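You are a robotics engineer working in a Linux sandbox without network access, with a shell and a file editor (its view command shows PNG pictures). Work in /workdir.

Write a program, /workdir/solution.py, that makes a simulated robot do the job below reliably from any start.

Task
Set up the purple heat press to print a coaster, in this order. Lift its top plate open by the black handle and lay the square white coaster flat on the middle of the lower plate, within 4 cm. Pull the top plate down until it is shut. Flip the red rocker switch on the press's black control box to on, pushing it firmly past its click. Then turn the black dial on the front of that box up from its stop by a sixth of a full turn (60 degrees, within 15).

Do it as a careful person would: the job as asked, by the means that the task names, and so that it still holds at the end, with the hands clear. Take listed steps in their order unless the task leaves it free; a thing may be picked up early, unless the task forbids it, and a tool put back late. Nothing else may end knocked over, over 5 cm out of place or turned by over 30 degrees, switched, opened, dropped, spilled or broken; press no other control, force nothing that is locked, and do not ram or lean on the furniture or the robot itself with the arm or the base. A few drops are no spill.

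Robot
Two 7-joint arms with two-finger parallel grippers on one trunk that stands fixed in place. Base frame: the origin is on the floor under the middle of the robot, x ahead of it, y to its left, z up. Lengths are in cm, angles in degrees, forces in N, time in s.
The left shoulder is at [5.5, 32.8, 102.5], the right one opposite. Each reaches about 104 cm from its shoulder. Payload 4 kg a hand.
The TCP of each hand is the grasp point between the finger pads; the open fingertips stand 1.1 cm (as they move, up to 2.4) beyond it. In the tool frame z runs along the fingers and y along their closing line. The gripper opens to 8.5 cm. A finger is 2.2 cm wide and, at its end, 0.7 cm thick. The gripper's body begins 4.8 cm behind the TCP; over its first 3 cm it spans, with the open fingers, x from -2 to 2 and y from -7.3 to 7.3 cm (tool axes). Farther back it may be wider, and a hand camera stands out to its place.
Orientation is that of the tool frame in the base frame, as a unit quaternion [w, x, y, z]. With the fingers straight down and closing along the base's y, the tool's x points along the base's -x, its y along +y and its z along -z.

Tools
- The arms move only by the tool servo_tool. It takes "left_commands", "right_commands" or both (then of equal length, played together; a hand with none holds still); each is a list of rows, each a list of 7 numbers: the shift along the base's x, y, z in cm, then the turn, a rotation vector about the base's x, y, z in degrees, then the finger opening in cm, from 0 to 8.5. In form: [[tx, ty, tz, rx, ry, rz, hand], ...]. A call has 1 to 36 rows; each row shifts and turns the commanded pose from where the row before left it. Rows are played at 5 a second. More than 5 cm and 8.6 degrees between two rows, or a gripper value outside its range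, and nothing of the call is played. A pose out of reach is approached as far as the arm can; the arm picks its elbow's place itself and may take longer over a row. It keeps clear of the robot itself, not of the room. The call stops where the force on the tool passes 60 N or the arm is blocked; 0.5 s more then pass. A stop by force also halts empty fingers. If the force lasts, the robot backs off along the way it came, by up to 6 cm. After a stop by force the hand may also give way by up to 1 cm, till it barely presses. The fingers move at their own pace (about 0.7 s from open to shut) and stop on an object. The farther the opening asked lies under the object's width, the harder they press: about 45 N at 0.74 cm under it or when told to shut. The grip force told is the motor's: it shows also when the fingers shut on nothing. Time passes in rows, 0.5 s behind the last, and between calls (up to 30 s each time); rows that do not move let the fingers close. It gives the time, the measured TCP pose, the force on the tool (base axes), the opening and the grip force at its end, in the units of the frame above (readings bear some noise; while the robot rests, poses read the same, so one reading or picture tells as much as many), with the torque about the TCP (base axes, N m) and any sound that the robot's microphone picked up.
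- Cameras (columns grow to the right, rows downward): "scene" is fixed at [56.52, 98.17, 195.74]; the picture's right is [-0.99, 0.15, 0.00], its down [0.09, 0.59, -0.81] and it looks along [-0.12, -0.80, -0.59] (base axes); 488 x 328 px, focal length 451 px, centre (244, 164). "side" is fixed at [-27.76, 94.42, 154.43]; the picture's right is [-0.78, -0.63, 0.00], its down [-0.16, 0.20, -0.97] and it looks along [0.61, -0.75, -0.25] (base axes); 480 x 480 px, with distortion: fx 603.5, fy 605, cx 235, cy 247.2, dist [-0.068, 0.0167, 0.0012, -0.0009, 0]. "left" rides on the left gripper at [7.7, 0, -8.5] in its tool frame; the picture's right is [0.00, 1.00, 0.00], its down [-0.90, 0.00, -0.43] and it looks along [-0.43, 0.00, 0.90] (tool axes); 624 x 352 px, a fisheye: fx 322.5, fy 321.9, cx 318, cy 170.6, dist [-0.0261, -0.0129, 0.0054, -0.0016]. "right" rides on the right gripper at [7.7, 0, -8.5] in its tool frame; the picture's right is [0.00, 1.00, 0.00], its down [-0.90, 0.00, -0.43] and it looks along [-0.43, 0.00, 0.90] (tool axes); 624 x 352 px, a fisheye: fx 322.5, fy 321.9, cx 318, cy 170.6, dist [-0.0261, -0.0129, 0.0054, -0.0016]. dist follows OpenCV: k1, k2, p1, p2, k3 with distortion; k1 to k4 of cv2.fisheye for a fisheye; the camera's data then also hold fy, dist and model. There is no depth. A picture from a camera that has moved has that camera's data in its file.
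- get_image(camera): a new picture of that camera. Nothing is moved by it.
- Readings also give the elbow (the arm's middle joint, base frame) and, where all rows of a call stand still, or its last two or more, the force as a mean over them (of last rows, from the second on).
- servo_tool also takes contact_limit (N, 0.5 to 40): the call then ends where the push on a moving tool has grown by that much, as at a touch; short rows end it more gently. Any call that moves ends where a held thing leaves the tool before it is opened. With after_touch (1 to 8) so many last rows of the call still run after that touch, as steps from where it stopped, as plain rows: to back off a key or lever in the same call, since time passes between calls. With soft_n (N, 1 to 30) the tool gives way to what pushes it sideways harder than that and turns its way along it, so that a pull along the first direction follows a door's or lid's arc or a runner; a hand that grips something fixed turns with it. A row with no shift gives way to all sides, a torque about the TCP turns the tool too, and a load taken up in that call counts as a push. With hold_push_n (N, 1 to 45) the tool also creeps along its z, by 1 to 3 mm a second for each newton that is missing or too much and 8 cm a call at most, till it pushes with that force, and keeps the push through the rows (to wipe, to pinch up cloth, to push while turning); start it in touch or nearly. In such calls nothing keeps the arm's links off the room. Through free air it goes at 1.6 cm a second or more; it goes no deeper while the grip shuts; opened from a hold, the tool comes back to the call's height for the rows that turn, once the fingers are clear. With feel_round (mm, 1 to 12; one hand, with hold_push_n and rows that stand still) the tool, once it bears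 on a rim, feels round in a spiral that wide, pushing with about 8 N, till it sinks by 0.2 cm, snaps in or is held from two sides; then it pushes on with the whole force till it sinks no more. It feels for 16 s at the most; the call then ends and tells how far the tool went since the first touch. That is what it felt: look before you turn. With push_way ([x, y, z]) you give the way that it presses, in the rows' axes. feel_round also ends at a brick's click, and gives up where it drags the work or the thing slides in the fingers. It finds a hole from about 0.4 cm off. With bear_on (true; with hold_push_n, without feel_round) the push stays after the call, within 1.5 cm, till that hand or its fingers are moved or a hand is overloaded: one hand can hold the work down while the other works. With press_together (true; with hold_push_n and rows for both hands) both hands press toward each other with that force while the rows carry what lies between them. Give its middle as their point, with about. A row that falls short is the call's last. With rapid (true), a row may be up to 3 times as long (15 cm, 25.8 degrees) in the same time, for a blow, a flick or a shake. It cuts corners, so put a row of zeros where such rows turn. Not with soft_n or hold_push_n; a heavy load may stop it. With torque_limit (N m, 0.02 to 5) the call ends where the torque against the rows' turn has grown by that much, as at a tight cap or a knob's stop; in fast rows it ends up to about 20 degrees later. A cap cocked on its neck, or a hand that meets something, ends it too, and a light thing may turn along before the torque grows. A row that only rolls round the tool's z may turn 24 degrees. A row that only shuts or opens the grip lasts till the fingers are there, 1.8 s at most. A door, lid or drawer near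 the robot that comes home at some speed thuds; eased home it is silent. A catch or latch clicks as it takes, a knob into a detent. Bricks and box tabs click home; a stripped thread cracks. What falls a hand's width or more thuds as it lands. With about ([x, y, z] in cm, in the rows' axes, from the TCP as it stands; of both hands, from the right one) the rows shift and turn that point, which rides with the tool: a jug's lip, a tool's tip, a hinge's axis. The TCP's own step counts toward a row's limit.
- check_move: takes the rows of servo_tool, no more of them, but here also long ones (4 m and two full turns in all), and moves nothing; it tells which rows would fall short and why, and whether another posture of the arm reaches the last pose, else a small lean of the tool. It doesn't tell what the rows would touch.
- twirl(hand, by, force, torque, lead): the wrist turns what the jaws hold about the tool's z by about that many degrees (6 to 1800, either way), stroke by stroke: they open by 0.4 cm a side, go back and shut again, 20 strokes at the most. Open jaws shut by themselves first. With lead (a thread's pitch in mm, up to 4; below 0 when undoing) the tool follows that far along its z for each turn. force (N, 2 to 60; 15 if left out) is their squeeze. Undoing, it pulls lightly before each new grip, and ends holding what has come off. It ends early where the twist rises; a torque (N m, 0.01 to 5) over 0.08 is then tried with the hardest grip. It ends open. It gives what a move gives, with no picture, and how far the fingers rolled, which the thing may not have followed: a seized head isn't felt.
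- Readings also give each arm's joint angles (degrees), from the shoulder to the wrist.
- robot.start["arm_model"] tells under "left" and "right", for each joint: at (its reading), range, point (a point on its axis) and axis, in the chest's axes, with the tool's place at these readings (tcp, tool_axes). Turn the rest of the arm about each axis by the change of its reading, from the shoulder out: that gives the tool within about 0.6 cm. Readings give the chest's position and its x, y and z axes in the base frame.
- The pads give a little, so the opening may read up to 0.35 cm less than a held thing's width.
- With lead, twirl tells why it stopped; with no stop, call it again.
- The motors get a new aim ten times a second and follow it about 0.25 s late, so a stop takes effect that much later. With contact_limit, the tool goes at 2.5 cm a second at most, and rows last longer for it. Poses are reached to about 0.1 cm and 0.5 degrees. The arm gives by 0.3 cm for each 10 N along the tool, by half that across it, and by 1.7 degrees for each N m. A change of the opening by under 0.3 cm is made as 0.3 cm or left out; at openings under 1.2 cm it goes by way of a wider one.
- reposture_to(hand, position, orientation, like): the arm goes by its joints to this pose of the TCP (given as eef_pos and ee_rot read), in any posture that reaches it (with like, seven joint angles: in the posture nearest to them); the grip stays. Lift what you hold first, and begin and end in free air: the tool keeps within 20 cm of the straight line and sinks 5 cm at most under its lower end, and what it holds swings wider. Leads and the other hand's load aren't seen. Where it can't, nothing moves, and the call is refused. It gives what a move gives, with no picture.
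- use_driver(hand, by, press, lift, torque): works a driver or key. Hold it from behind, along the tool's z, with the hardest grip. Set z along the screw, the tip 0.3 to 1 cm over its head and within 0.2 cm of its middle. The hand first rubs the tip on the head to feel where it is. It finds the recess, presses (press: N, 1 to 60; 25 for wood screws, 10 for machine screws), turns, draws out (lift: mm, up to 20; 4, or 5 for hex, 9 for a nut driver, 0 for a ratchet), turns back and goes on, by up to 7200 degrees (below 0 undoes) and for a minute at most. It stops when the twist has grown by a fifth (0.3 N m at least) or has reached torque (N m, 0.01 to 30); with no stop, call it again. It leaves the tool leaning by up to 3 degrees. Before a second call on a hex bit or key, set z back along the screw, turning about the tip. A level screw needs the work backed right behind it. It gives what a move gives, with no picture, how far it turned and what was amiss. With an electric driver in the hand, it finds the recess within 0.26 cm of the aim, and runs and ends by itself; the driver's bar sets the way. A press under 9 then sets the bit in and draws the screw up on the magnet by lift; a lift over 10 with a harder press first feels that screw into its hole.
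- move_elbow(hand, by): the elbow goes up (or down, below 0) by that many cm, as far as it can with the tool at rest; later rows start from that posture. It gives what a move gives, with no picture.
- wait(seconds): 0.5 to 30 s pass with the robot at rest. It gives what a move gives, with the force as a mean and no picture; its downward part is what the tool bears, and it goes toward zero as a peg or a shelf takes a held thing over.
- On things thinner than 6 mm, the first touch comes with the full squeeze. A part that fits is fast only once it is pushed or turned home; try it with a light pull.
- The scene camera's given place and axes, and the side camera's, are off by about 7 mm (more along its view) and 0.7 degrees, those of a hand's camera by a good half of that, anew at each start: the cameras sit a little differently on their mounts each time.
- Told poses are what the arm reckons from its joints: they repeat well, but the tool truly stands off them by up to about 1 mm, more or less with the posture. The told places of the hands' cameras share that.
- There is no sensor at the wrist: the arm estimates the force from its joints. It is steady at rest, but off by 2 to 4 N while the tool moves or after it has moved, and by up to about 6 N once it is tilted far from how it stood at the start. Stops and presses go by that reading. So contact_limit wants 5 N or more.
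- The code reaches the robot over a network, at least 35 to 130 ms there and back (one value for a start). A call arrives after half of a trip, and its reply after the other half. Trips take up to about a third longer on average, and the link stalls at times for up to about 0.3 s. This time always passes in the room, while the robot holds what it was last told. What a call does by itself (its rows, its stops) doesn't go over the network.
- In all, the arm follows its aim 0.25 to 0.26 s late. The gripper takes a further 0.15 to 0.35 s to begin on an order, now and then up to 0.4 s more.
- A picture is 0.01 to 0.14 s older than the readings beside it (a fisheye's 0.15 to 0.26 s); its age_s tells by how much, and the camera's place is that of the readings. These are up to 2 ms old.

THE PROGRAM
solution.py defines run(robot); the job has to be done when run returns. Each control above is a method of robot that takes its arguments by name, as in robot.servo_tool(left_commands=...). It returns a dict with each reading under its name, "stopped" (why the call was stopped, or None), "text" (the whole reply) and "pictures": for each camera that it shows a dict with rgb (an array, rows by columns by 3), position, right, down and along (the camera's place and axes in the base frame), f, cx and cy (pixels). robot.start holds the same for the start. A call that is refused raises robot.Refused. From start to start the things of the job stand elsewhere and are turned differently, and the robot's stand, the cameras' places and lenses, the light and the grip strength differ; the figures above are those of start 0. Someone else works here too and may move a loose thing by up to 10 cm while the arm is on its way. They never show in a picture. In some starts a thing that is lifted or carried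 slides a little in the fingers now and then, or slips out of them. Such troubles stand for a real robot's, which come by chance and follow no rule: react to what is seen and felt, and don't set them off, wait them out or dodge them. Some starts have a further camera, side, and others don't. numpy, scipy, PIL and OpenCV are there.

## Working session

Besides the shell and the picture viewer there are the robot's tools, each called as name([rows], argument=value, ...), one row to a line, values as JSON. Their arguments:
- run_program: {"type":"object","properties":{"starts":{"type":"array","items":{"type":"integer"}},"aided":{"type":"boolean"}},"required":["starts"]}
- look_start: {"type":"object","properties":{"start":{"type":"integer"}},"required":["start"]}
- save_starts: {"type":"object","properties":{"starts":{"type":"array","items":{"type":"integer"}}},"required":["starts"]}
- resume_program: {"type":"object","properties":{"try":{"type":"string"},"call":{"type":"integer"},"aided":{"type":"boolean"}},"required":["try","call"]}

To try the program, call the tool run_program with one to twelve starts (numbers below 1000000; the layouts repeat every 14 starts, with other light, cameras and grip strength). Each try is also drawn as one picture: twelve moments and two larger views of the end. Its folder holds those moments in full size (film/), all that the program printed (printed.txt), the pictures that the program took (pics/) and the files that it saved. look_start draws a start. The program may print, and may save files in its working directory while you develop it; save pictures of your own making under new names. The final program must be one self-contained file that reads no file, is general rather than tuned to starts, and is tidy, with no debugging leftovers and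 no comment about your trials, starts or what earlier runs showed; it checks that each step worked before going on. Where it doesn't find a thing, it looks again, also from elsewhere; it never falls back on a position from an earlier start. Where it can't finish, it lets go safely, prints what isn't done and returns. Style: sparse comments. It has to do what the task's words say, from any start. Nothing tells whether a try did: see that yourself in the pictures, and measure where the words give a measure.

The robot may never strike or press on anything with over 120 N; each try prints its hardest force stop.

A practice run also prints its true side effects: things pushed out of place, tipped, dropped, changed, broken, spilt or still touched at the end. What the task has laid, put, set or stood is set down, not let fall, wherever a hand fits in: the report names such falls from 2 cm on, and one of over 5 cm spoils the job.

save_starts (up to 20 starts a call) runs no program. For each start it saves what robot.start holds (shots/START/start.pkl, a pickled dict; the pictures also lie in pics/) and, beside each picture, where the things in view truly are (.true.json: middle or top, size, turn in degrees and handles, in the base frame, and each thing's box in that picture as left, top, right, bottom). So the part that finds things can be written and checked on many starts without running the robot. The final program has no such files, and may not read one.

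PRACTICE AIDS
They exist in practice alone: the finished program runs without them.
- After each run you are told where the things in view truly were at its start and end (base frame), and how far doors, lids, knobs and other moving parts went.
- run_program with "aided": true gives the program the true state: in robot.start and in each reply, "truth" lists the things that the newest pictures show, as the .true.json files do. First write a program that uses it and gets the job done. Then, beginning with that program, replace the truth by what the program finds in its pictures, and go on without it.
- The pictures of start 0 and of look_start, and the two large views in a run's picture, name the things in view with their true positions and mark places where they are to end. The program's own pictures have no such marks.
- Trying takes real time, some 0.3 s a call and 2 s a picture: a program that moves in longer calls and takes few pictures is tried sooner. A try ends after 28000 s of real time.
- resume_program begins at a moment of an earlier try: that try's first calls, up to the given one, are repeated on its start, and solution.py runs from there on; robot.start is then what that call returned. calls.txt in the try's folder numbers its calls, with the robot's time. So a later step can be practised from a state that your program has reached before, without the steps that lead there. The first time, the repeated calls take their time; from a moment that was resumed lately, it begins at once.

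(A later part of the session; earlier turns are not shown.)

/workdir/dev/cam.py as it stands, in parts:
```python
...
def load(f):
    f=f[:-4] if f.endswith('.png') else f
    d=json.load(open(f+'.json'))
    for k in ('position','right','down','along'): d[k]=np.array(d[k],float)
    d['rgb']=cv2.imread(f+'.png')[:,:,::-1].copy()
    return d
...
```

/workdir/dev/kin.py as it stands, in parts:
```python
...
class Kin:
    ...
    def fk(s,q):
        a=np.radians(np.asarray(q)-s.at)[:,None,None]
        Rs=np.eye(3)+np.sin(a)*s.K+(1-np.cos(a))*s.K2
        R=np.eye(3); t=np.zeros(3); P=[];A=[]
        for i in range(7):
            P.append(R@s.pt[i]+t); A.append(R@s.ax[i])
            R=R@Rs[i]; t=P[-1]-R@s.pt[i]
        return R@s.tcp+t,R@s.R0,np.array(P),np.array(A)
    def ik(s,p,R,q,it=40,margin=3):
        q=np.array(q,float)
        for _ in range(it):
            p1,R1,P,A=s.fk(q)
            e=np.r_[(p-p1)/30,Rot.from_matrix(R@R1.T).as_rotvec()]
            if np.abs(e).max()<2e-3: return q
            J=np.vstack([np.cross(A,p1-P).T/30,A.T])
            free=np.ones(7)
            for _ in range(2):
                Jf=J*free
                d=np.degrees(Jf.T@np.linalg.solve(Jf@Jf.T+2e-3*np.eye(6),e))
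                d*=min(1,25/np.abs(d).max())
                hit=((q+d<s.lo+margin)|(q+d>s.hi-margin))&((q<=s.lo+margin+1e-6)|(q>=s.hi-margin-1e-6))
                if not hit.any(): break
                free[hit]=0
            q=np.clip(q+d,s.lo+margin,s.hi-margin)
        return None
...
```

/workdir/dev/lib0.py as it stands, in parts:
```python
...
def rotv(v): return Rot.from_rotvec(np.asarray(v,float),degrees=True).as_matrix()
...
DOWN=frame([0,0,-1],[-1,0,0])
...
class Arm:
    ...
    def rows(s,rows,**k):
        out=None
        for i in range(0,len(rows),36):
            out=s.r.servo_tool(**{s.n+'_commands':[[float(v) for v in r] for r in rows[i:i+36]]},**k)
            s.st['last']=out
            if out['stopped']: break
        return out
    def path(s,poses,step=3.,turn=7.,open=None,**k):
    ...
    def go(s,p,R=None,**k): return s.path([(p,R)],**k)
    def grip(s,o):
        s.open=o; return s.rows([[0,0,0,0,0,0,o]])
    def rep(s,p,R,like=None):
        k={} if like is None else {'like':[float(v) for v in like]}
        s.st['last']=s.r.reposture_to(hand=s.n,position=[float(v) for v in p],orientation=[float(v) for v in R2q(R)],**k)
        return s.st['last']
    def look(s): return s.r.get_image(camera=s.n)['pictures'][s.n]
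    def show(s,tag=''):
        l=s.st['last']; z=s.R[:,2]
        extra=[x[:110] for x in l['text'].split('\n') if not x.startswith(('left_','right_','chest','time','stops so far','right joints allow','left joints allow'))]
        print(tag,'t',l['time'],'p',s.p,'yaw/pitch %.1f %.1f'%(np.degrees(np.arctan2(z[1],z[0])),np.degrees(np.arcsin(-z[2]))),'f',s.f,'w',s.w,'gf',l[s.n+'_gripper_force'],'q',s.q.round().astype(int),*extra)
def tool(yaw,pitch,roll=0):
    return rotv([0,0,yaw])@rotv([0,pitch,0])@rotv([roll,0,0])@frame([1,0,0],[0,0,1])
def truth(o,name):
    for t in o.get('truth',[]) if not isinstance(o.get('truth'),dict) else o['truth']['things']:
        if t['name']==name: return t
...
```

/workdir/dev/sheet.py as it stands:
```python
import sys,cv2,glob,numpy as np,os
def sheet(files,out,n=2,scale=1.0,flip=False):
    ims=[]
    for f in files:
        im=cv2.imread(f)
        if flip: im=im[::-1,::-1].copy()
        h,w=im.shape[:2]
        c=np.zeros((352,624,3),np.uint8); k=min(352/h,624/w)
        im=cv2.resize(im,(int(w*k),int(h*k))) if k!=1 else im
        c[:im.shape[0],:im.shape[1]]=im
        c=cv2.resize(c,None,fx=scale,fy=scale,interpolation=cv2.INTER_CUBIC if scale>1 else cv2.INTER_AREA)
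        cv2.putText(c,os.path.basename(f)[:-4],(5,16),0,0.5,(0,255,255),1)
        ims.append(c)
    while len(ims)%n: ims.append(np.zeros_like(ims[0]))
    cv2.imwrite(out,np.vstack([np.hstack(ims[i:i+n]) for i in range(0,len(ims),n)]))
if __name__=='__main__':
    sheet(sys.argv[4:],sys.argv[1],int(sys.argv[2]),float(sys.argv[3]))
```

```bash
cd /workdir; sed -i 's/d\*=min(1,25\/np.abs(d).max())/d*=min(1,25\/(np.abs(d).max()+1e-9))/' dev/kin.py; cat > dev/t2.py <<'E'
from kin import *
st=pickle.load(open('shots/0/start.pkl','rb'))
k=Kin(st,'right')
def fam(p,R,like):
    q=k.ik(np.array(p,float),R,like,100)
    return q
for p in ([41,-9,105],[41,-9,92],[36,22,92],[56,20,92],[36,-41,92],[56,-41,92],[36,-27,92],[35,-15,92]):
    for like in ([-20,30,-20,100,0,60,140],[-50,30,20,100,0,60,140],[20,30,-20,100,0,60,140],[20,30,20,100,0,60,140],[60,-30,130,100,20,60,140]):
        q=fam(p,DOWN,np.array(like,float))
        print(p,None if q is None else (q.round(),k.fk(q)[2][3].round()))
E
python3 dev/t2.py
```

```text
[41, -9, 105] (array([  9.,  20., -36.,  86.,  12.,  78., 135.]), array([ 20., -31., 142.]))
[41, -9, 105] (array([ 10.,  20., -34.,  86.,  11.,  78., 135.]), array([ 20., -31., 142.]))
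[41, -9, 105] (array([ 21.,  17., -19.,  86.,   6.,  78., 140.]), array([ 18., -29., 143.]))
[41, -9, 105] (array([ 40.,  16.,   8.,  87.,  -2.,  77., 148.]), array([ 15., -26., 143.]))
[41, -9, 105] (array([ 80.,  27.,  71.,  88., -25.,  84., 172.]), array([ 10., -14., 140.]))
[41, -9, 92] (array([ 13.,  27., -30., 101.,  16.,  56., 131.]), array([ 24., -29., 140.]))
[41, -9, 92] (array([ 13.,  27., -30., 101.,  16.,  56., 131.]), array([ 24., -29., 140.]))
[41, -9, 92] (array([ 22.,  25., -17., 101.,   8.,  55., 138.]), array([ 22., -27., 141.]))
[41, -9, 92] (array([ 38.,  23.,   5., 102.,  -2.,  55., 148.]), array([ 20., -23., 141.]))
[41, -9, 92] (array([ 69.,  30.,  52., 103., -26.,  60., 172.]), array([ 14., -13., 139.]))
[36, 22, 92] (array([ 51.,  52., -27.,  53.,  21.,  79., 107.]), array([ 27.,  -8., 129.]))
[36, 22, 92] (array([ 45.,  57., -47.,  52.,  38.,  84., 100.]), array([ 31.,  -9., 126.]))
[36, 22, 92] (array([ 55.,  50., -15.,  53.,  12.,  78., 113.]), array([ 25.,  -7., 129.]))
[36, 22, 92] (array([ 62.,  49.,   2.,  54.,  -1.,  77., 120.]), array([ 21.,  -5., 130.]))
[36, 22, 92] (array([ 85.,  62.,  74.,  55., -58.,  94., 147.]), array([ 10.,   4., 122.]))
[56, 20, 92] None
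[56, 20, 92] None
[56, 20, 92] None
[56, 20, 92] None
[56, 20, 92] None
[36, -41, 92] (array([-61.,  19., -58., 120.,  21.,  51., 172.]), array([ 12., -45., 142.]))
[36, -41, 92] (array([-64.,  21., -61., 120.,  23.,  52., 170.]), array([ 12., -46., 142.]))
[36, -41, 92] (array([-63.,  20., -60., 120.,  22.,  52., 171.]), array([ 12., -46., 142.]))
[36, -41, 92] (array([-63.,  20., -60., 120.,  23.,  52., 170.]), array([ 12., -46., 142.]))
[36, -41, 92] (array([107., -20., 111., 123.,  24.,  52., 170.]), array([ 12., -46., 142.]))
[56, -41, 92] (array([-29.,  37., -33.,  84.,  21.,  65., 172.]), array([ 28., -46., 136.]))
[56, -41, 92] (array([-28.,  37., -33.,  84.,  21.,  65., 172.]), array([ 28., -46., 136.]))
[56, -41, 92] (array([-28.,  37., -33.,  84.,  21.,  65., 172.]), array([ 28., -46., 136.]))
[56, -41, 92] (array([-29.,  37., -33.,  84.,  21.,  65., 172.]), array([ 28., -46., 136.]))
[56, -41, 92] (array([135., -47., 117.,  87.,  43.,  73., 157.]), array([ 28., -53., 132.]))
[36, -27, 92] (array([-16.,  12., -31., 121.,   8.,  49., 160.]), array([ 14., -36., 144.]))
[36, -27, 92] (array([ -7.,  11., -21., 121.,   5.,  48., 163.]), array([ 14., -35., 144.]))
[36, -27, 92] (array([ -2.,  11., -16., 122.,   4.,  48., 165.]), array([ 14., -34., 144.]))
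[36, -27, 92] (array([ 19.,  10.,   9., 122.,  -2.,  48., 171.]), array([ 13., -31., 144.]))
[36, -27, 92] (array([ 22.,  10.,  12., 122.,  -3.,  48., 172.]), array([ 13., -31., 144.]))
[35, -15, 92] (array([  5.,  17., -33., 116.,  12.,  51., 135.]), array([ 18., -33., 143.]))
[35, -15, 92] (array([  6.,  17., -31., 116.,  11.,  51., 136.]), array([ 18., -32., 143.]))
[35, -15, 92] (array([ 17.,  15., -18., 116.,   6.,  50., 142.]), array([ 16., -30., 143.]))
[35, -15, 92] (array([ 36.,  14.,   5., 117.,  -2.,  50., 150.]), array([ 15., -27., 143.]))
[35, -15, 92] (array([ 76.,  19.,  57., 118., -20.,  53., 172.]), array([ 10., -19., 142.]))
```

```bash
cd /workdir; cat > dev/x1.py <<'E'

def run(robot):
    st={'last':robot.start}
    L,A=Arm(robot,'left',st),Arm(robot,'right',st)
    def co():
        t=truth(robot.get_image(camera='right'),'coaster blank'); print('   coaster',t and (t['centre'],t['yaw'],t['tilt'])); return t
    A.go([45,-20,125],tool(0,70,90)); A.show('back')
    A.rep([41.6,-9.1,110],DOWN,[13,27,-30,101,16,56,131]); A.show('rep')
    A.grip(5)
    c=np.array(co()['centre'])
    A.go([c[0],c[1],94],DOWN); A.show('low'); co()
    A.go([c[0],c[1],91],DOWN,step=.25,contact_limit=6); A.show('touch')
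    A.rows([[0,0,0,0,0,0,5]]*4,hold_push_n=8); A.show('push')
    A.rows([[0,-1,0,0,0,0,5]]*10,hold_push_n=8); A.show('drag'); co()
    A.rows([[0,-1.5,0,0,0,.8,5]]*10,hold_push_n=8); A.show('drag'); co()
    A.rows([[0,-.5,0,0,0,0,5]]*5,hold_push_n=8); A.show('drag'); co()
    A.go(A.p+[0,0,8]); A.show('up'); co()
    robot.get_image(camera='scene')
E
cat dev/lib0.py dev/x1.py > solution.py
```

```text
(no output)
```

resume_program(try="004_start0", call=26, aided=true)

```text
start 0: the program ran to its end; ended at 61 s after 17 calls; force stops 0; side effects: none; picture: runs/005_start0/film.png
truly, at the start (base frame, cm): heat press top platen middle [63.4, -10.0, 102.4], turned to -0.0 degrees (shut 0.0, open 50.0); coaster blank middle [41.6, -9.1, 90.2], turned 172.0 degrees; heat press power switch middle [53.7, 9.5, 93.8], turned to -7.0 degrees (shut -7.0, open 7.0); heat press heat dial middle [53.0, 15.2, 93.8], turned to -0.0 degrees (shut 0.0, open 120.0); mug blank middle [42.0, 30.6, 94.8], turned -90.0 degrees; mug press jaw middle [56.9, 51.3, 97.0], turned to 80.0 degrees (shut 0.0, open 80.0); mug press heat dial middle [56.0, 60.2, 93.8], turned to -0.0 degrees (shut 0.0, open 120.0); press bench middle drawer middle [51.8, 45.0, 75.3], slid to 0.0 (shut 0.0, open 37.4); press cloth middle [44.0, 70.0, 90.3], its own corners [[50.6, 63.4, 90.1], [50.7, 64.0, 90.3], [50.3, 63.9, 90.4], [49.9, 63.5, 90.6]], 27% lying open
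truly, at the end (base frame, cm): heat press top platen middle [69.3, -10.0, 115.1], turned to 50.0 degrees (shut 0.0, open 50.0); coaster blank middle [41.7, -36.3, 90.2], turned 180.0 degrees; heat press lower platen top [62.0, -10.0, 99.2], turned -90.0 degrees; heat press power switch middle [53.7, 9.5, 93.8], turned to -7.0 degrees (shut -7.0, open 7.0); heat press heat dial middle [53.0, 15.2, 93.8], turned to -0.0 degrees (shut 0.0, open 120.0); mug blank middle [42.0, 30.6, 94.8], turned -90.0 degrees; mug press jaw middle [56.9, 51.3, 97.0], turned to 80.0 degrees (shut 0.0, open 80.0); mug press heat dial middle [56.0, 60.2, 93.8], turned to -0.0 degrees (shut 0.0, open 120.0); vinyl roll middle [45.6, -30.0, 62.6], turned -87.0 degrees; vinyl roll middle [45.5, -23.2, 62.6], turned -90.0 degrees; press bench middle drawer middle [51.8, 45.0, 75.3], slid to 0.0 (shut 0.0, open 37.4); vinyl roll middle [45.6, -15.9, 62.6], turned -87.0 degrees; press cloth middle [44.0, 70.0, 90.3], its own corners [[50.6, 63.4, 90.1], [50.7, 64.0, 90.3], [50.3, 63.9, 90.4], [49.9, 63.5, 90.6]], 27% lying open
truly, parts that move: heat press top platen turns from 0 (shut) to 50 (open) degrees: -0 at the start, -0 to 50 on the way, 50 at the end; heat press power switch turns from -7 (shut) to 7 (open) degrees: -7 at the start, -7 to -7 on the way, -7 at the end; heat press heat dial turns from 0 (shut) to 120 (open) degrees: -0 at the start, -0 to -0 on the way, -0 at the end; mug press jaw turns from 0 (shut) to 80 (open) degrees: 80 at the start, 80 to 80 on the way, 80 at the end; mug press heat dial turns from 0 (shut) to 120 (open) degrees: -0 at the start, -0 to -0 on the way, -0 at the end; press bench middle drawer slides from 0 (shut) to 374 (open) mm: 0 at the start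, 0 to 0 on the way, 0 at the end
back t 33.4 p [ 45.01 -20.09 125.08] yaw/pitch 0.9 69.6 f [ 0.5 -0.4  2.1] w 4.47 gf 0.1 q [-91 -11 -94  69 -10  89 -96]
rep t 46.1 p [ 41.57  -9.14 110.03] yaw/pitch 90.1 89.9 f [ 0.5 -0.9  0.6] w 4.47 gf 0.2 q [ 20  17 -19  77   6  86 141]
   coaster ([41.6, -9.1, 90.2], 172.0, 0)
low t 49.0 p [41.61 -9.04 93.95] yaw/pitch -135.2 89.8 f [ 0.2 -1.6  0.5] w 5.0 gf 0.0 q [ 22  24 -17  98   8  59 138]
   coaster ([41.6, -9.1, 90.2], 172.0, 0)
touch t 51.4 p [41.57 -9.16 92.55] yaw/pitch 179.8 89.9 f [ 0.3 -1.7  1.4] w 5.0 gf 0.5 q [ 22  25 -17 100   8  57 138] stopped in row 9 (right hand): the force on the tool changed by as much as was asked; the commanded pose now l
push t 52.7 p [41.58 -9.08 92.55] yaw/pitch 0.0 90.0 f [-0.8 -2.9  8.7] w 5.0 gf 1.6 q [ 22  25 -17 100   8  56 138]
drag t 55.3 p [ 41.73 -18.88  92.55] yaw/pitch 71.7 89.6 f [-0.4  2.   8.9] w 5.05 gf 1.9 q [  8  19 -17 108   7  53 152]
   coaster ([41.7, -18.7, 90.2], 172.0, 0)
drag t 58.0 p [ 41.64 -33.93  92.58] yaw/pitch 30.5 89.7 f [-0.8  0.9  8. ] w 5.05 gf 1.2 q [-28  18 -32 113  12  52 177]
   coaster ([41.6, -33.7, 90.2], 180.0, 0)
drag t 59.6 p [ 41.7  -36.57  92.56] yaw/pitch 3.9 89.8 f [ 0.7 -0.4  6.8] w 5.0 gf 0.7 q [-37  20 -40 112  16  53 177]
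   coaster ([41.7, -36.3, 90.2], 180.0, 0)
up t 60.9 p [ 41.58 -36.58 100.32] yaw/pitch -14.5 89.6 f [ 0.  -1.2 -0.4] w 5.0 gf 0.1 q [-53  18 -60 103  17  68 175]
   coaster ([41.7, -36.3, 90.2], 180.0, 0)
```

```bash
cd /workdir; tail -3 runs/005_start0/calls.txt; cat > dev/x1.py <<'E'

def run(robot):
    st={'last':robot.start}
    L,A=Arm(robot,'left',st),Arm(robot,'right',st)
    def co(cam='right'):
        t=truth(robot.get_image(camera=cam),'coaster blank'); print('   coaster',t and (t['centre'],t['yaw'],t['tilt'])); return t
    c=np.array(co()['centre'])
    R=tool(75,0,90); z=R[:,2]
    tip=np.array([c[0],-38.8,90.25]); g=tip-2.4*z
    A.open=3
    A.path([([c[0],-46,104],DOWN),([c[0],-50,104],tool(75,60,135)),(g-z*8+[0,0,8],R)]); A.show('turn')
    A.go(g-z*8,R); A.show('pre'); co()
    A.go(g,R,step=1); A.go(g,R); A.show('at'); co()
    A.grip(0); A.show('grip'); co(); robot.get_image(camera='scene')
    A.go(g+[0,0,1],R,step=.5); A.show('lift'); co()
    A.go(g+[0,7,11],R,step=1.5); A.show('lift'); co()
    d=np.array([62-c[0],13,0])
    A.go(g+d+[0,0,11],R,step=2); A.show('over'); co(); robot.get_image(camera='scene')
    A.go(g+d+[0,0,9.3],R,step=.4); A.show('down'); co()
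    A.grip(3); A.show('open'); co()
    A.go(A.p-z*8,R,step=1.5); A.show('back'); co()
E
cat dev/lib0.py dev/x1.py > solution.py
```

```text
41 60.9 s servo_tool
42 61.0 s get_image
43 61.1 s get_image
```

resume_program(try="005_start0", call=43, aided=true)

```text
start 0: the program ran to its end; ended at 76 s after 24 calls; force stops 0; side effects: none; picture: runs/006_start0/film.png
truly, at the start (base frame, cm): heat press top platen middle [63.4, -10.0, 102.4], turned to -0.0 degrees (shut 0.0, open 50.0); coaster blank middle [41.6, -9.1, 90.2], turned 172.0 degrees; heat press power switch middle [53.7, 9.5, 93.8], turned to -7.0 degrees (shut -7.0, open 7.0); heat press heat dial middle [53.0, 15.2, 93.8], turned to -0.0 degrees (shut 0.0, open 120.0); mug blank middle [42.0, 30.6, 94.8], turned -90.0 degrees; mug press jaw middle [56.9, 51.3, 97.0], turned to 80.0 degrees (shut 0.0, open 80.0); mug press heat dial middle [56.0, 60.2, 93.8], turned to -0.0 degrees (shut 0.0, open 120.0); press bench middle drawer middle [51.8, 45.0, 75.3], slid to 0.0 (shut 0.0, open 37.4); press cloth middle [44.0, 70.0, 90.3], its own corners [[50.6, 63.4, 90.1], [50.7, 64.0, 90.3], [50.3, 63.9, 90.4], [49.9, 63.5, 90.6]], 27% lying open
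truly, at the end (base frame, cm): heat press top platen middle [69.3, -10.0, 115.1], turned to 50.0 degrees (shut 0.0, open 50.0); coaster blank middle [41.7, -36.3, 90.2], turned 180.0 degrees; heat press lower platen top [62.0, -10.0, 99.2], turned -90.0 degrees; heat press power switch middle [53.7, 9.5, 93.8], turned to -7.0 degrees (shut -7.0, open 7.0); heat press heat dial middle [53.0, 15.2, 93.8], turned to -0.0 degrees (shut 0.0, open 120.0); mug blank middle [42.0, 30.6, 94.8], turned -90.0 degrees; mug press jaw middle [56.9, 51.3, 97.0], turned to 80.0 degrees (shut 0.0, open 80.0); mug press heat dial middle [56.0, 60.2, 93.8], turned to -0.0 degrees (shut 0.0, open 120.0); vinyl roll middle [45.6, -30.0, 62.6], turned -87.0 degrees; press bench middle drawer middle [51.8, 45.0, 75.3], slid to 0.0 (shut 0.0, open 37.4); press cloth middle [44.0, 70.0, 90.3], its own corners [[50.6, 63.4, 90.1], [50.7, 64.0, 90.3], [50.3, 63.9, 90.4], [49.9, 63.5, 90.6]], 27% lying open; vinyl roll middle [45.5, -23.2, 62.6], turned -90.0 degrees
truly, parts that move: heat press top platen turns from 0 (shut) to 50 (open) degrees: -0 at the start, -0 to 50 on the way, 50 at the end; heat press power switch turns from -7 (shut) to 7 (open) degrees: -7 at the start, -7 to -7 on the way, -7 at the end; heat press heat dial turns from 0 (shut) to 120 (open) degrees: -0 at the start, -0 to -0 on the way, -0 at the end; mug press jaw turns from 0 (shut) to 80 (open) degrees: 80 at the start, 80 to 80 on the way, 80 at the end; mug press heat dial turns from 0 (shut) to 120 (open) degrees: -0 at the start, -0 to -0 on the way, -0 at the end; press bench middle drawer slides from 0 (shut) to 374 (open) mm: 0 at the start, 0 to 0 on the way, 0 at the end
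f [-0.5 -0.3  0.9] w 3.0 gf 0.0 q [ -65   76 -137  100   65  117  175] right hand out of reach, approached as far as the arm can: row 12 (row 12: joint 6, 7 at its end (1 is at the 
pre t 64.9 p [ 41.6  -47.29 103.67] yaw/pitch 34.9 75.2 f [ 0.2 -1.1  0.5] w 3.0 gf 0.1 q [ -65   77 -138  102   66  118  175] right hand out of reach, approached as far as the arm can: row 1 (row 1: joint 6, 7 at its end (1 is at the sh
   coaster ([41.7, -36.3, 90.2], 180.0, 0)
at t 66.5 p [ 41.41 -46.65 103.08] yaw/pitch 32.1 71.5 f [-0.5 -0.9  0.4] w 3.0 gf 0.0 q [ -65   80 -142  106   67  117  176] right hand out of reach, approached as far as the arm can: row 1 (row 1: joint 6, 7 at its end (1 is at the sh
   coaster ([41.7, -36.3, 90.2], 180.0, 0)
grip t 68.0 p [ 41.41 -46.65 103.07] yaw/pitch 32.5 71.6 f [-0.5 -1.1  0.6] w 0.0 gf 36.3 q [ -65   80 -142  106   67  117  176]
   coaster ([41.7, -36.3, 90.2], 180.0, 0)
lift t 69.8 p [ 41.   -45.26 101.97] yaw/pitch 29.1 64.2 f [-0.1 -1.6  1.1] w 0.0 gf 36.5 q [ -64   86 -149  114   70  117  176] right hand out of reach, approached as far as the arm can: row 5 (row 5: joint 6, 7 at its end (1 is at the sh
   coaster ([41.7, -36.3, 90.2], 180.0, 0)
lift t 70.6 p [ 40.93 -45.06 101.95] yaw/pitch 28.4 63.5 f [-0.4 -1.4  0.7] w 0.0 gf 36.7 q [ -64   86 -149  115   70  117  176] right hand out of reach, approached as far as the arm can: row 1 (row 1: joint 6, 7 at its end (1 is at the sh
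   coaster ([41.7, -36.3, 90.2], 180.0, 0)
over t 71.5 p [ 41.16 -44.72 101.96] yaw/pitch 28.4 62.3 f [-0.7 -2.3  0.3] w 0.0 gf 36.8 q [ -63   87 -151  116   71  118  175] right hand out of reach, approached as far as the arm can: row 1 (row 1: joint 6, 7 at its end (1 is at the sh
   coaster ([41.7, -36.3, 90.2], 180.0, 0)
down t 73.6 p [ 41.51 -43.82 101.77] yaw/pitch 27.6 59.9 f [ 0.  -1.5 -0.4] w 0.0 gf 36.0 q [ -61   88 -152  118   72  118  175] right hand out of reach, approached as far as the arm can: row 2 (row 2: joint 6, 7 at its end (1 is at the sh
   coaster ([41.7, -36.3, 90.2], 180.0, 0)
open t 75.1 p [ 41.51 -43.82 101.77] yaw/pitch 27.6 59.9 f [ 0.  -1.6 -0.5] w 3.0 gf 0.0 q [ -61   88 -152  118   72  118  175]
   coaster ([41.7, -36.3, 90.2], 180.0, 0)
back t 75.9 p [ 41.51 -43.82 101.78] yaw/pitch 27.6 59.9 f [ 0.2 -1.6 -0.3] w 3.0 gf 0.0 q [ -61   88 -152  118   72  117  175] right hand out of reach, approached as far as the arm can: row 1 (row 1: joint 6, 7 at its end (1 is at the sh
   coaster ([41.7, -36.3, 90.2], 180.0, 0)
```

```bash
cd /workdir; D=$(ls -d runs/* | tail -1); ls $D/pics/*.png | tail -12; python3 dev/sheet.py view/s.png 3 0.9 $(ls $D/pics/*.png | tail -12)
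```

```text
runs/006_start0/pics/055_right.png
runs/006_start0/pics/058_right.png
runs/006_start0/pics/062_right.png
runs/006_start0/pics/064_right.png
runs/006_start0/pics/065_scene.png
runs/006_start0/pics/067_right.png
runs/006_start0/pics/069_right.png
runs/006_start0/pics/071_right.png
runs/006_start0/pics/072_scene.png
runs/006_start0/pics/075_right.png
runs/006_start0/pics/077_right.png
runs/006_start0/pics/079_right.png
```

View /workdir/view/s.png

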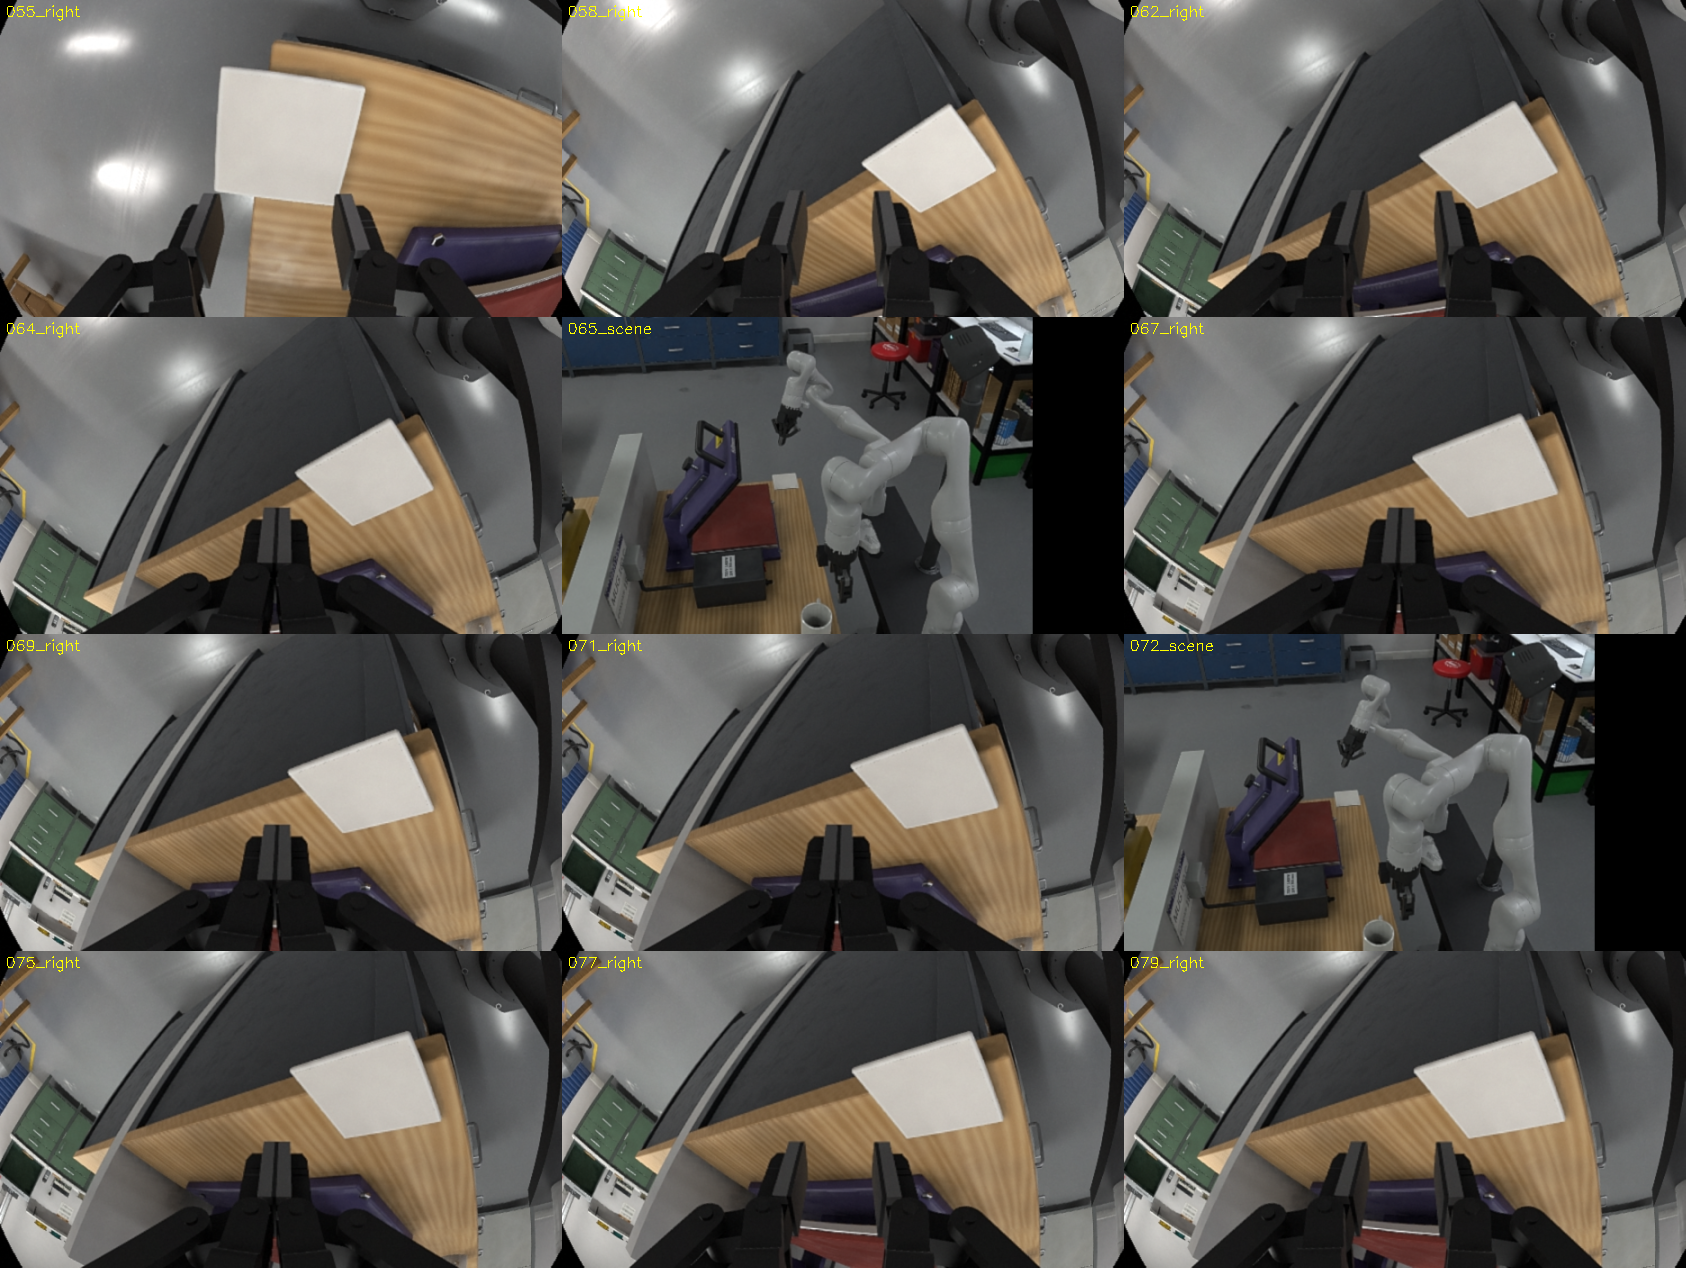

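```bash
cd /workdir; python3 - <<'E'
s=open('dev/x1.py').read()
s=s.replace("""    A.path([([c[0],-46,104],DOWN),([c[0],-50,104],tool(75,60,135)),(g-z*8+[0,0,8],R)]); A.show('turn')
""","""    A.go([c[0],-50,105],rotv([0,0,-20])@DOWN); A.show('out')
    A.rep(g-z*12+[0,0,12],R,[-75,78,-46,98,-25,70,45]); A.show('turn')
""")
open('dev/x1.py','w').write(s)
E
cat dev/lib0.py dev/x1.py > solution.py
```

```text
(no output)
```

resume_program(try="005_start0", call=43, aided=true)

```text
start 0: the program ran to its end; ended at 88 s after 24 calls; force stops 0; side effects: none; picture: runs/007_start0/film.png
truly, at the start (base frame, cm): heat press top platen middle [63.4, -10.0, 102.4], turned to -0.0 degrees (shut 0.0, open 50.0); coaster blank middle [41.6, -9.1, 90.2], turned 172.0 degrees; heat press power switch middle [53.7, 9.5, 93.8], turned to -7.0 degrees (shut -7.0, open 7.0); heat press heat dial middle [53.0, 15.2, 93.8], turned to -0.0 degrees (shut 0.0, open 120.0); mug blank middle [42.0, 30.6, 94.8], turned -90.0 degrees; mug press jaw middle [56.9, 51.3, 97.0], turned to 80.0 degrees (shut 0.0, open 80.0); mug press heat dial middle [56.0, 60.2, 93.8], turned to -0.0 degrees (shut 0.0, open 120.0); press bench middle drawer middle [51.8, 45.0, 75.3], slid to 0.0 (shut 0.0, open 37.4); press cloth middle [44.0, 70.0, 90.3], its own corners [[50.6, 63.4, 90.1], [50.7, 64.0, 90.3], [50.3, 63.9, 90.4], [49.9, 63.5, 90.6]], 27% lying open
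truly, at the end (base frame, cm): heat press top platen middle [69.3, -10.0, 115.1], turned to 50.0 degrees (shut 0.0, open 50.0); coaster blank middle [62.0, -23.4, 99.4], turned 180.0 degrees; heat press lower platen top [62.0, -10.0, 99.2], turned -90.0 degrees; heat press power switch middle [53.7, 9.5, 93.8], turned to -7.0 degrees (shut -7.0, open 7.0); heat press heat dial middle [53.0, 15.2, 93.8], turned to -0.0 degrees (shut 0.0, open 120.0); mug blank middle [42.0, 30.6, 94.8], turned -90.0 degrees; mug press jaw middle [56.9, 51.3, 97.0], turned to 80.0 degrees (shut 0.0, open 80.0); mug press heat dial middle [56.0, 60.2, 93.8], turned to -0.0 degrees (shut 0.0, open 120.0); vinyl roll middle [45.6, -30.0, 62.6], turned -87.0 degrees; vinyl roll middle [45.5, -23.2, 62.6], turned -90.0 degrees; press bench middle drawer middle [51.8, 45.0, 75.3], slid to 0.0 (shut 0.0, open 37.4); press cloth middle [44.0, 70.0, 90.3], its own corners [[50.6, 63.4, 90.1], [50.7, 64.0, 90.3], [50.3, 63.9, 90.4], [49.9, 63.5, 90.6]], 27% lying open; vinyl roll middle [45.6, -15.9, 62.6], turned -87.0 degrees
truly, parts that move: heat press top platen turns from 0 (shut) to 50 (open) degrees: -0 at the start, -0 to 50 on the way, 50 at the end; heat press power switch turns from -7 (shut) to 7 (open) degrees: -7 at the start, -7 to -7 on the way, -7 at the end; heat press heat dial turns from 0 (shut) to 120 (open) degrees: -0 at the start, -0 to -0 on the way, -0 at the end; mug press jaw turns from 0 (shut) to 80 (open) degrees: 80 at the start, 80 to 80 on the way, 80 at the end; mug press heat dial turns from 0 (shut) to 120 (open) degrees: -0 at the start, -0 to -0 on the way, -0 at the end; press bench middle drawer slides from 0 (shut) to 374 (open) mm: 0 at the start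, 0 to 0 on the way, 0 at the end
   coaster ([41.7, -36.3, 90.2], 180.0, 0)
out t 62.7 p [ 41.76 -50.06 104.92] yaw/pitch 53.4 89.7 f [-0.5 -0.6  0.7] w 3.0 gf 0.1 q [-72  25 -68  90  23  80 162]
turn t 69.9 p [ 37.97 -52.7  102.29] yaw/pitch 75.0 -0.2 f [-0.6 -1.3  0.7] w 3.0 gf 0.2 q [-88  67 -47  83 -29  99  35]
pre t 71.4 p [ 38.97 -48.86  90.17] yaw/pitch 75.1 -0.0 f [-0.5 -1.2  0.7] w 3.0 gf 0.0 q [-85  78 -43  86 -22  88  45]
   coaster ([41.7, -36.3, 90.2], 180.0, 0)
at t 74.7 p [ 41.08 -41.09  90.25] yaw/pitch 74.7 0.1 f [ 0.4 -1.6  0.9] w 3.0 gf 0.1 q [-82  77 -44  98 -26  75  48]
   coaster ([41.7, -36.3, 90.2], 180.0, 0)
grip t 76.2 p [ 41.09 -41.08  90.26] yaw/pitch 74.8 0.2 f [ 0.4 -1.5  1.3] w 0.47 gf 42.3 q [-82  77 -44  98 -26  75  48]
   coaster ([41.7, -36.3, 90.3], 180.0, 0)
lift t 77.3 p [ 41.1  -41.17  91.2 ] yaw/pitch 74.8 0.2 f [-0.4 -1.8 -0.7] w 0.47 gf 42.3 q [-82  76 -45  99 -27  75  48]
   coaster ([41.7, -36.4, 91.2], 180.0, 0)
lift t 79.8 p [ 41.03 -34.15 101.26] yaw/pitch 75.3 -0.2 f [-1.3 -0.8  0. ] w 0.47 gf 42.0 q [-83  64 -54 112 -36  68  45]
   coaster ([41.6, -29.4, 101.3], -180.0, 0)
over t 82.6 p [ 61.4  -28.03 101.21] yaw/pitch 75.1 -0.2 f [-0.8 -1.1  0.3] w 0.47 gf 41.5 q [-56  71 -55  86 -43  63  36]
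   coaster ([62.0, -23.3, 101.3], 180.0, 0)
down t 84.4 p [ 61.41 -28.19  99.65] yaw/pitch 74.8 0.1 f [-0.7 -1.6  0.4] w 0.47 gf 42.2 q [-56  72 -55  86 -42  62  37]
   coaster ([62.0, -23.4, 99.7], 180.0, 0)
open t 85.8 p [ 61.41 -28.19  99.66] yaw/pitch 74.8 0.1 f [-0.7 -1.6  0.6] w 3.0 gf 0.1 q [-56  72 -55  86 -42  62  37]
   coaster ([62.0, -23.4, 99.4], 180.0, 0)
back t 87.7 p [ 59.31 -35.99  99.66] yaw/pitch 75.0 0.2 f [ 0.7 -1.3  0.5] w 3.0 gf 0.0 q [-62  72 -52  80 -38  73  33]
   coaster ([62.0, -23.4, 99.4], 180.0, 0)
```

```bash
cd /workdir; D=$(ls -d runs/* | tail -1); python3 dev/sheet.py view/s.png 3 0.8 $(ls $D/pics/*.png | tail -11 | sed -n '1,4p;6,9p;11p')
```

```text
(no output)
```

View /workdir/view/s.png

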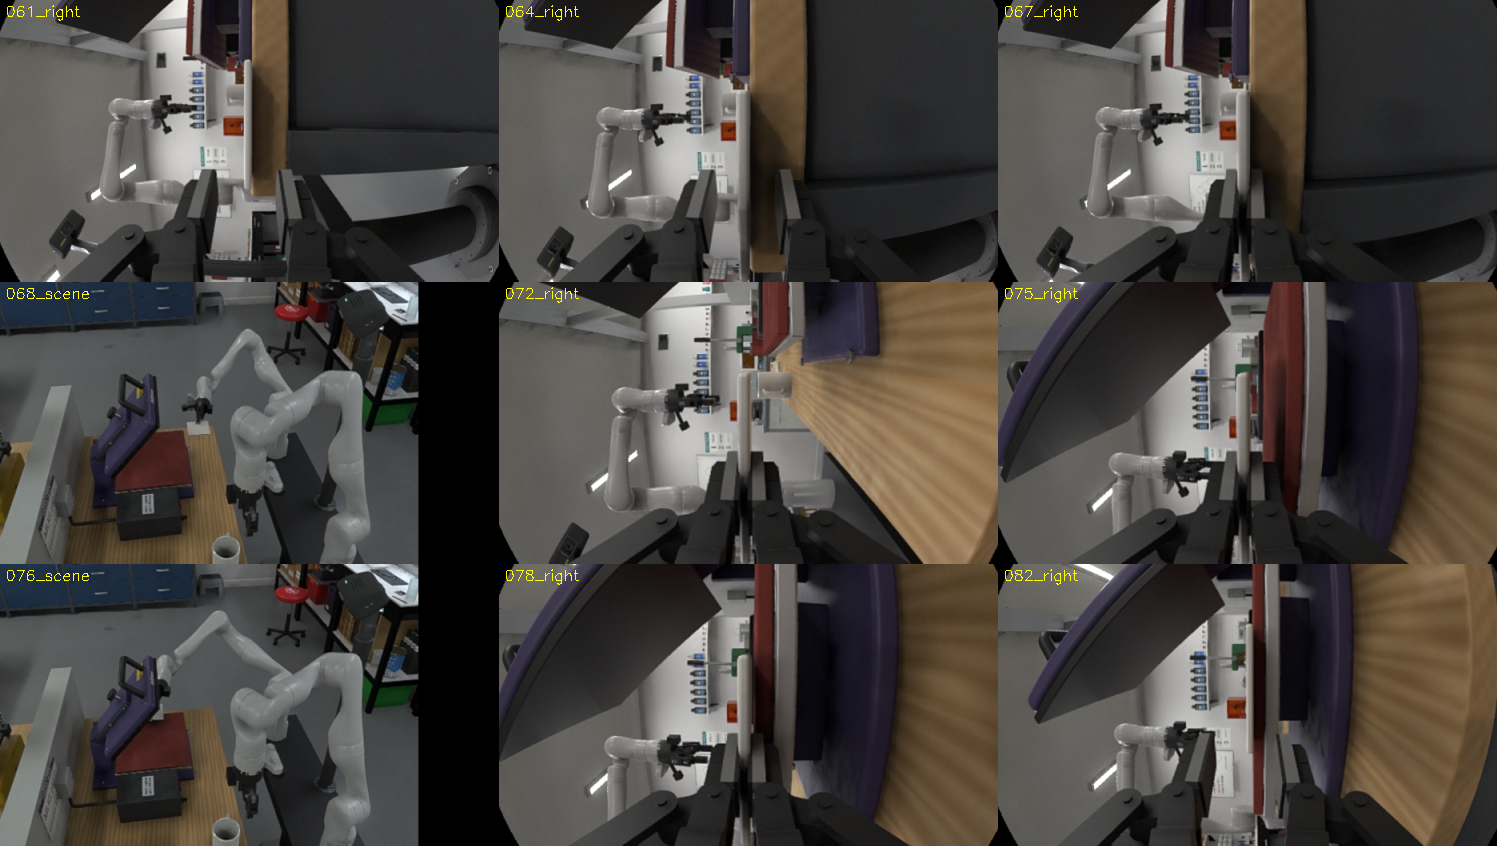

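```bash
cd /workdir; tail -1 runs/007_start0/calls.txt; cat > dev/x1.py <<'E'

def run(robot):
    st={'last':robot.start}
    L,A=Arm(robot,'left',st),Arm(robot,'right',st)
    def co(cam='right'):
        t=truth(robot.get_image(camera=cam),'coaster blank'); print('   coaster',t and (t['centre'],t['yaw'],t['tilt'])); return t
    px,py,pz=80,-10,102.5
    def hp(ang):
        a=np.radians(17.82+ang); return np.array([px-29.41*np.cos(a),py,pz+29.41*np.sin(a)])
    A.go([45,-50,110]); A.show('out')
    R=tool(0,60,180); z=R[:,2]
    A.rep([45,-40,112],R,[-20,20,-30,110,0,40,150]); A.show('rep')
    A.grip(3)
    tip=np.array([62,-21.5,99.7]); 
    A.go(tip-z*2.3+[-10,0,7],R); A.show('pre'); co()
    A.go(tip-z*2.3+[0,0,2],R); A.show('pre'); co()
    A.go(tip-z*2.3+[0,0,-1],R,step=.25,contact_limit=6); A.show('touch')
    A.rows([[0,0,0,0,0,0,3]]*4,hold_push_n=8); A.show('push')
    A.rows([[0,1.34,0,0,0,0,3]]*10,hold_push_n=8); A.show('drag'); co()
    A.go(A.p+[0,0,2]); A.go(A.p+[-12,0,5]); A.show('up'); co()
    A.go([40,-25,118],R)
    R=tool(0,45,90); z=R[:,2]
    A.grip(4.5)
    A.go([40,-25,130],tool(0,45,180)); A.show('a')
    A.rep([45,-15,130],R,[20,10,-20,80,0,50,-100]); A.show('rep')
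    A.path([(hp(50)-z*8,R),(hp(50)+z*.3,R)],step=2); A.show('at')
    A.grip(0); A.show('grip')
    pp=hp(50); RR=R
    for ang in (45,40,30,20,10,7,5,4,3,2,1,0,-1,-2,-3):
        R=tool(0,75-ang*.6,90)
        d=hp(ang)-pp; w=Rot.from_matrix(R@RR.T).as_rotvec(degrees=True); pp=hp(ang); RR=R
        o=A.rows([[*(d/3),*(w/3),0]]*3); A.show(str(ang))
        if o['stopped']: break
    A.grip(4.5); A.go(A.p-A.R[:,2]*10); A.show('away'); A.look()
E
cat dev/lib0.py dev/x1.py > solution.py
```

```text
67 87.8 s get_image
```

resume_program(try="007_start0", call=67, aided=true)

```text
start 0: the program ran to its end; ended at 158 s after 38 calls; force stops 0; side effects: none; picture: runs/008_start0/film.png
truly, at the start (base frame, cm): heat press top platen middle [63.4, -10.0, 102.4], turned to -0.0 degrees (shut 0.0, open 50.0); coaster blank middle [41.6, -9.1, 90.2], turned 172.0 degrees; heat press power switch middle [53.7, 9.5, 93.8], turned to -7.0 degrees (shut -7.0, open 7.0); heat press heat dial middle [53.0, 15.2, 93.8], turned to -0.0 degrees (shut 0.0, open 120.0); mug blank middle [42.0, 30.6, 94.8], turned -90.0 degrees; mug press jaw middle [56.9, 51.3, 97.0], turned to 80.0 degrees (shut 0.0, open 80.0); mug press heat dial middle [56.0, 60.2, 93.8], turned to -0.0 degrees (shut 0.0, open 120.0); press bench middle drawer middle [51.8, 45.0, 75.3], slid to 0.0 (shut 0.0, open 37.4); press cloth middle [44.0, 70.0, 90.3], its own corners [[50.6, 63.4, 90.1], [50.7, 64.0, 90.3], [50.3, 63.9, 90.4], [49.9, 63.5, 90.6]], 27% lying open
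truly, at the end (base frame, cm): heat press top platen middle [63.4, -10.0, 102.5], turned to 0.3 degrees (shut 0.0, open 50.0); coaster blank middle [62.5, -10.2, 99.4], turned 180.0 degrees; heat press lower platen top [62.0, -10.0, 99.2], turned -90.0 degrees; heat press power switch middle [53.7, 9.5, 93.8], turned to -7.0 degrees (shut -7.0, open 7.0); heat press heat dial middle [53.0, 15.2, 93.8], turned to -0.0 degrees (shut 0.0, open 120.0); mug blank middle [42.0, 30.6, 94.8], turned -90.0 degrees; mug press jaw middle [56.9, 51.3, 97.0], turned to 80.0 degrees (shut 0.0, open 80.0); mug press heat dial middle [56.0, 60.2, 93.8], turned to -0.0 degrees (shut 0.0, open 120.0); press bench middle drawer middle [51.8, 45.0, 75.3], slid to 0.0 (shut 0.0, open 37.4); press cloth middle [44.0, 70.0, 90.3], its own corners [[50.6, 63.4, 90.1], [50.7, 64.0, 90.3], [50.3, 63.9, 90.4], [49.9, 63.5, 90.6]], 27% lying open
truly, parts that move: heat press top platen turns from 0 (shut) to 50 (open) degrees: -0 at the start, -0 to 50 on the way, 0.3 at the end; heat press power switch turns from -7 (shut) to 7 (open) degrees: -7 at the start, -7 to -7 on the way, -7 at the end; heat press heat dial turns from 0 (shut) to 120 (open) degrees: -0 at the start, -0 to -0 on the way, -0 at the end; mug press jaw turns from 0 (shut) to 80 (open) degrees: 80 at the start, 80 to 80 on the way, 80 at the end; mug press heat dial turns from 0 (shut) to 120 (open) degrees: -0 at the start, -0 to -0 on the way, -0 at the end; press bench middle drawer slides from 0 (shut) to 374 (open) mm: 0 at the start, 0 to 0 on the way, 0 at the end
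3 -1.   0.1] w 4.47 gf 0.1 q [ 58 -22  11  92  36  77 136]
rep t 131.6 p [ 44.95 -15.02 130.02] yaw/pitch 0.1 45.3 f [-0.6  0.6  0.6] w 4.47 gf 0.1 q [  -5   -9  -39   82   20   68 -127]
at t 135.3 p [ 69.07  -9.98 129.58] yaw/pitch 0.3 44.8 f [-0.8 -0.8  0.2] w 4.47 gf 0.0 q [  10   29  -44   45   50   77 -130]
grip t 137.1 p [ 69.03 -10.04 129.44] yaw/pitch 0.2 44.8 f [-4.1 -2.   0.3] w 2.15 gf 45.0 q [  10   29  -44   45   50   77 -130]
45 t 138.3 p [ 67.05 -10.04 128.65] yaw/pitch 0.0 46.8 f [ 4.7 -0.2  1.7] w 2.12 gf 44.3 q [  10   27  -44   48   48   78 -131]
40 t 139.5 p [ 64.82 -10.06 127.55] yaw/pitch 0.5 49.5 f [3.9 0.7 3.8] w 2.15 gf 44.3 q [   8   26  -45   51   46   79 -132]
30 t 140.8 p [ 60.67 -10.05 124.43] yaw/pitch 0.1 55.6 f [ 3.4 -0.4  2.1] w 2.12 gf 45.4 q [   7   23  -45   57   41   81 -134]
20 t 141.9 p [ 57.23 -10.04 120.65] yaw/pitch 0.2 61.7 f [ 3.1 -0.6  4.3] w 2.12 gf 44.6 q [   4   23  -48   63   37   81 -136]
10 t 143.1 p [ 54.42 -10.04 116.24] yaw/pitch 0.3 67.7 f [4.3 0.1 3.6] w 2.12 gf 44.5 q [   2   22  -48   69   33   80 -138]
7 t 144.3 p [ 53.72 -10.04 114.88] yaw/pitch -0.1 69.3 f [ 3.5 -1.1  4.2] w 2.12 gf 44.1 q [   2   23  -48   70   32   80 -138]
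5 t 145.5 p [ 53.29 -10.03 113.94] yaw/pitch -0.8 70.5 f [ 3.5 -1.1  3.5] w 2.12 gf 44.8 q [   2   23  -48   71   31   80 -138]
4 t 146.7 p [ 52.88 -10.05 113.  ] yaw/pitch -0.1 71.6 f [-2.5 -2.2  1.8] w 2.12 gf 44.5 q [   1   23  -48   72   31   79 -138]
3 t 147.8 p [ 52.48 -10.05 112.11] yaw/pitch -0.1 72.6 f [-7.7 -3.3 -5.6] w 2.12 gf 44.8 q [   0   24  -50   74   31   79 -139]
2 t 149.1 p [ 52.24 -10.04 111.51] yaw/pitch -0.3 73.5 f [-9.1 -3.8 -7.2] w 2.12 gf 44.6 q [   0   24  -50   74   30   79 -139]
1 t 150.3 p [ 52.15 -10.03 111.2 ] yaw/pitch -0.0 73.9 f [-6.4 -4.  -4.5] w 2.12 gf 44.6 q [   0   24  -50   74   30   79 -139] heard: click
0 t 151.5 p [ 52.13 -10.03 111.15] yaw/pitch -0.0 74.1 f [-4.1 -4.2  1.4] w 2.12 gf 44.6 q [   0   24  -50   74   30   79 -139]
-1 t 152.6 p [ 52.09 -10.02 111.13] yaw/pitch 0.3 74.2 f [-1.8 -3.3  4. ] w 2.12 gf 44.1 q [   0   24  -50   74   30   79 -139]
-2 t 153.8 p [ 52.08 -10.02 111.1 ] yaw/pitch 0.5 74.7 f [ 1.8 -3.1 10.6] w 2.12 gf 44.5 q [   0   25  -49   74   30   79 -138]
-3 t 155.0 p [ 52.12 -10.03 111.06] yaw/pitch 0.5 75.0 f [ 3.7 -3.8 18.4] w 2.12 gf 44.5 q [   0   25  -49   73   30   80 -138]
away t 158.0 p [ 49.23 -10.08 119.61] yaw/pitch 0.3 76.3 f [ 0.  -0.9  0.8] w 4.47 gf 0.1 q [   4   22  -50   60   28   95 -136]
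```

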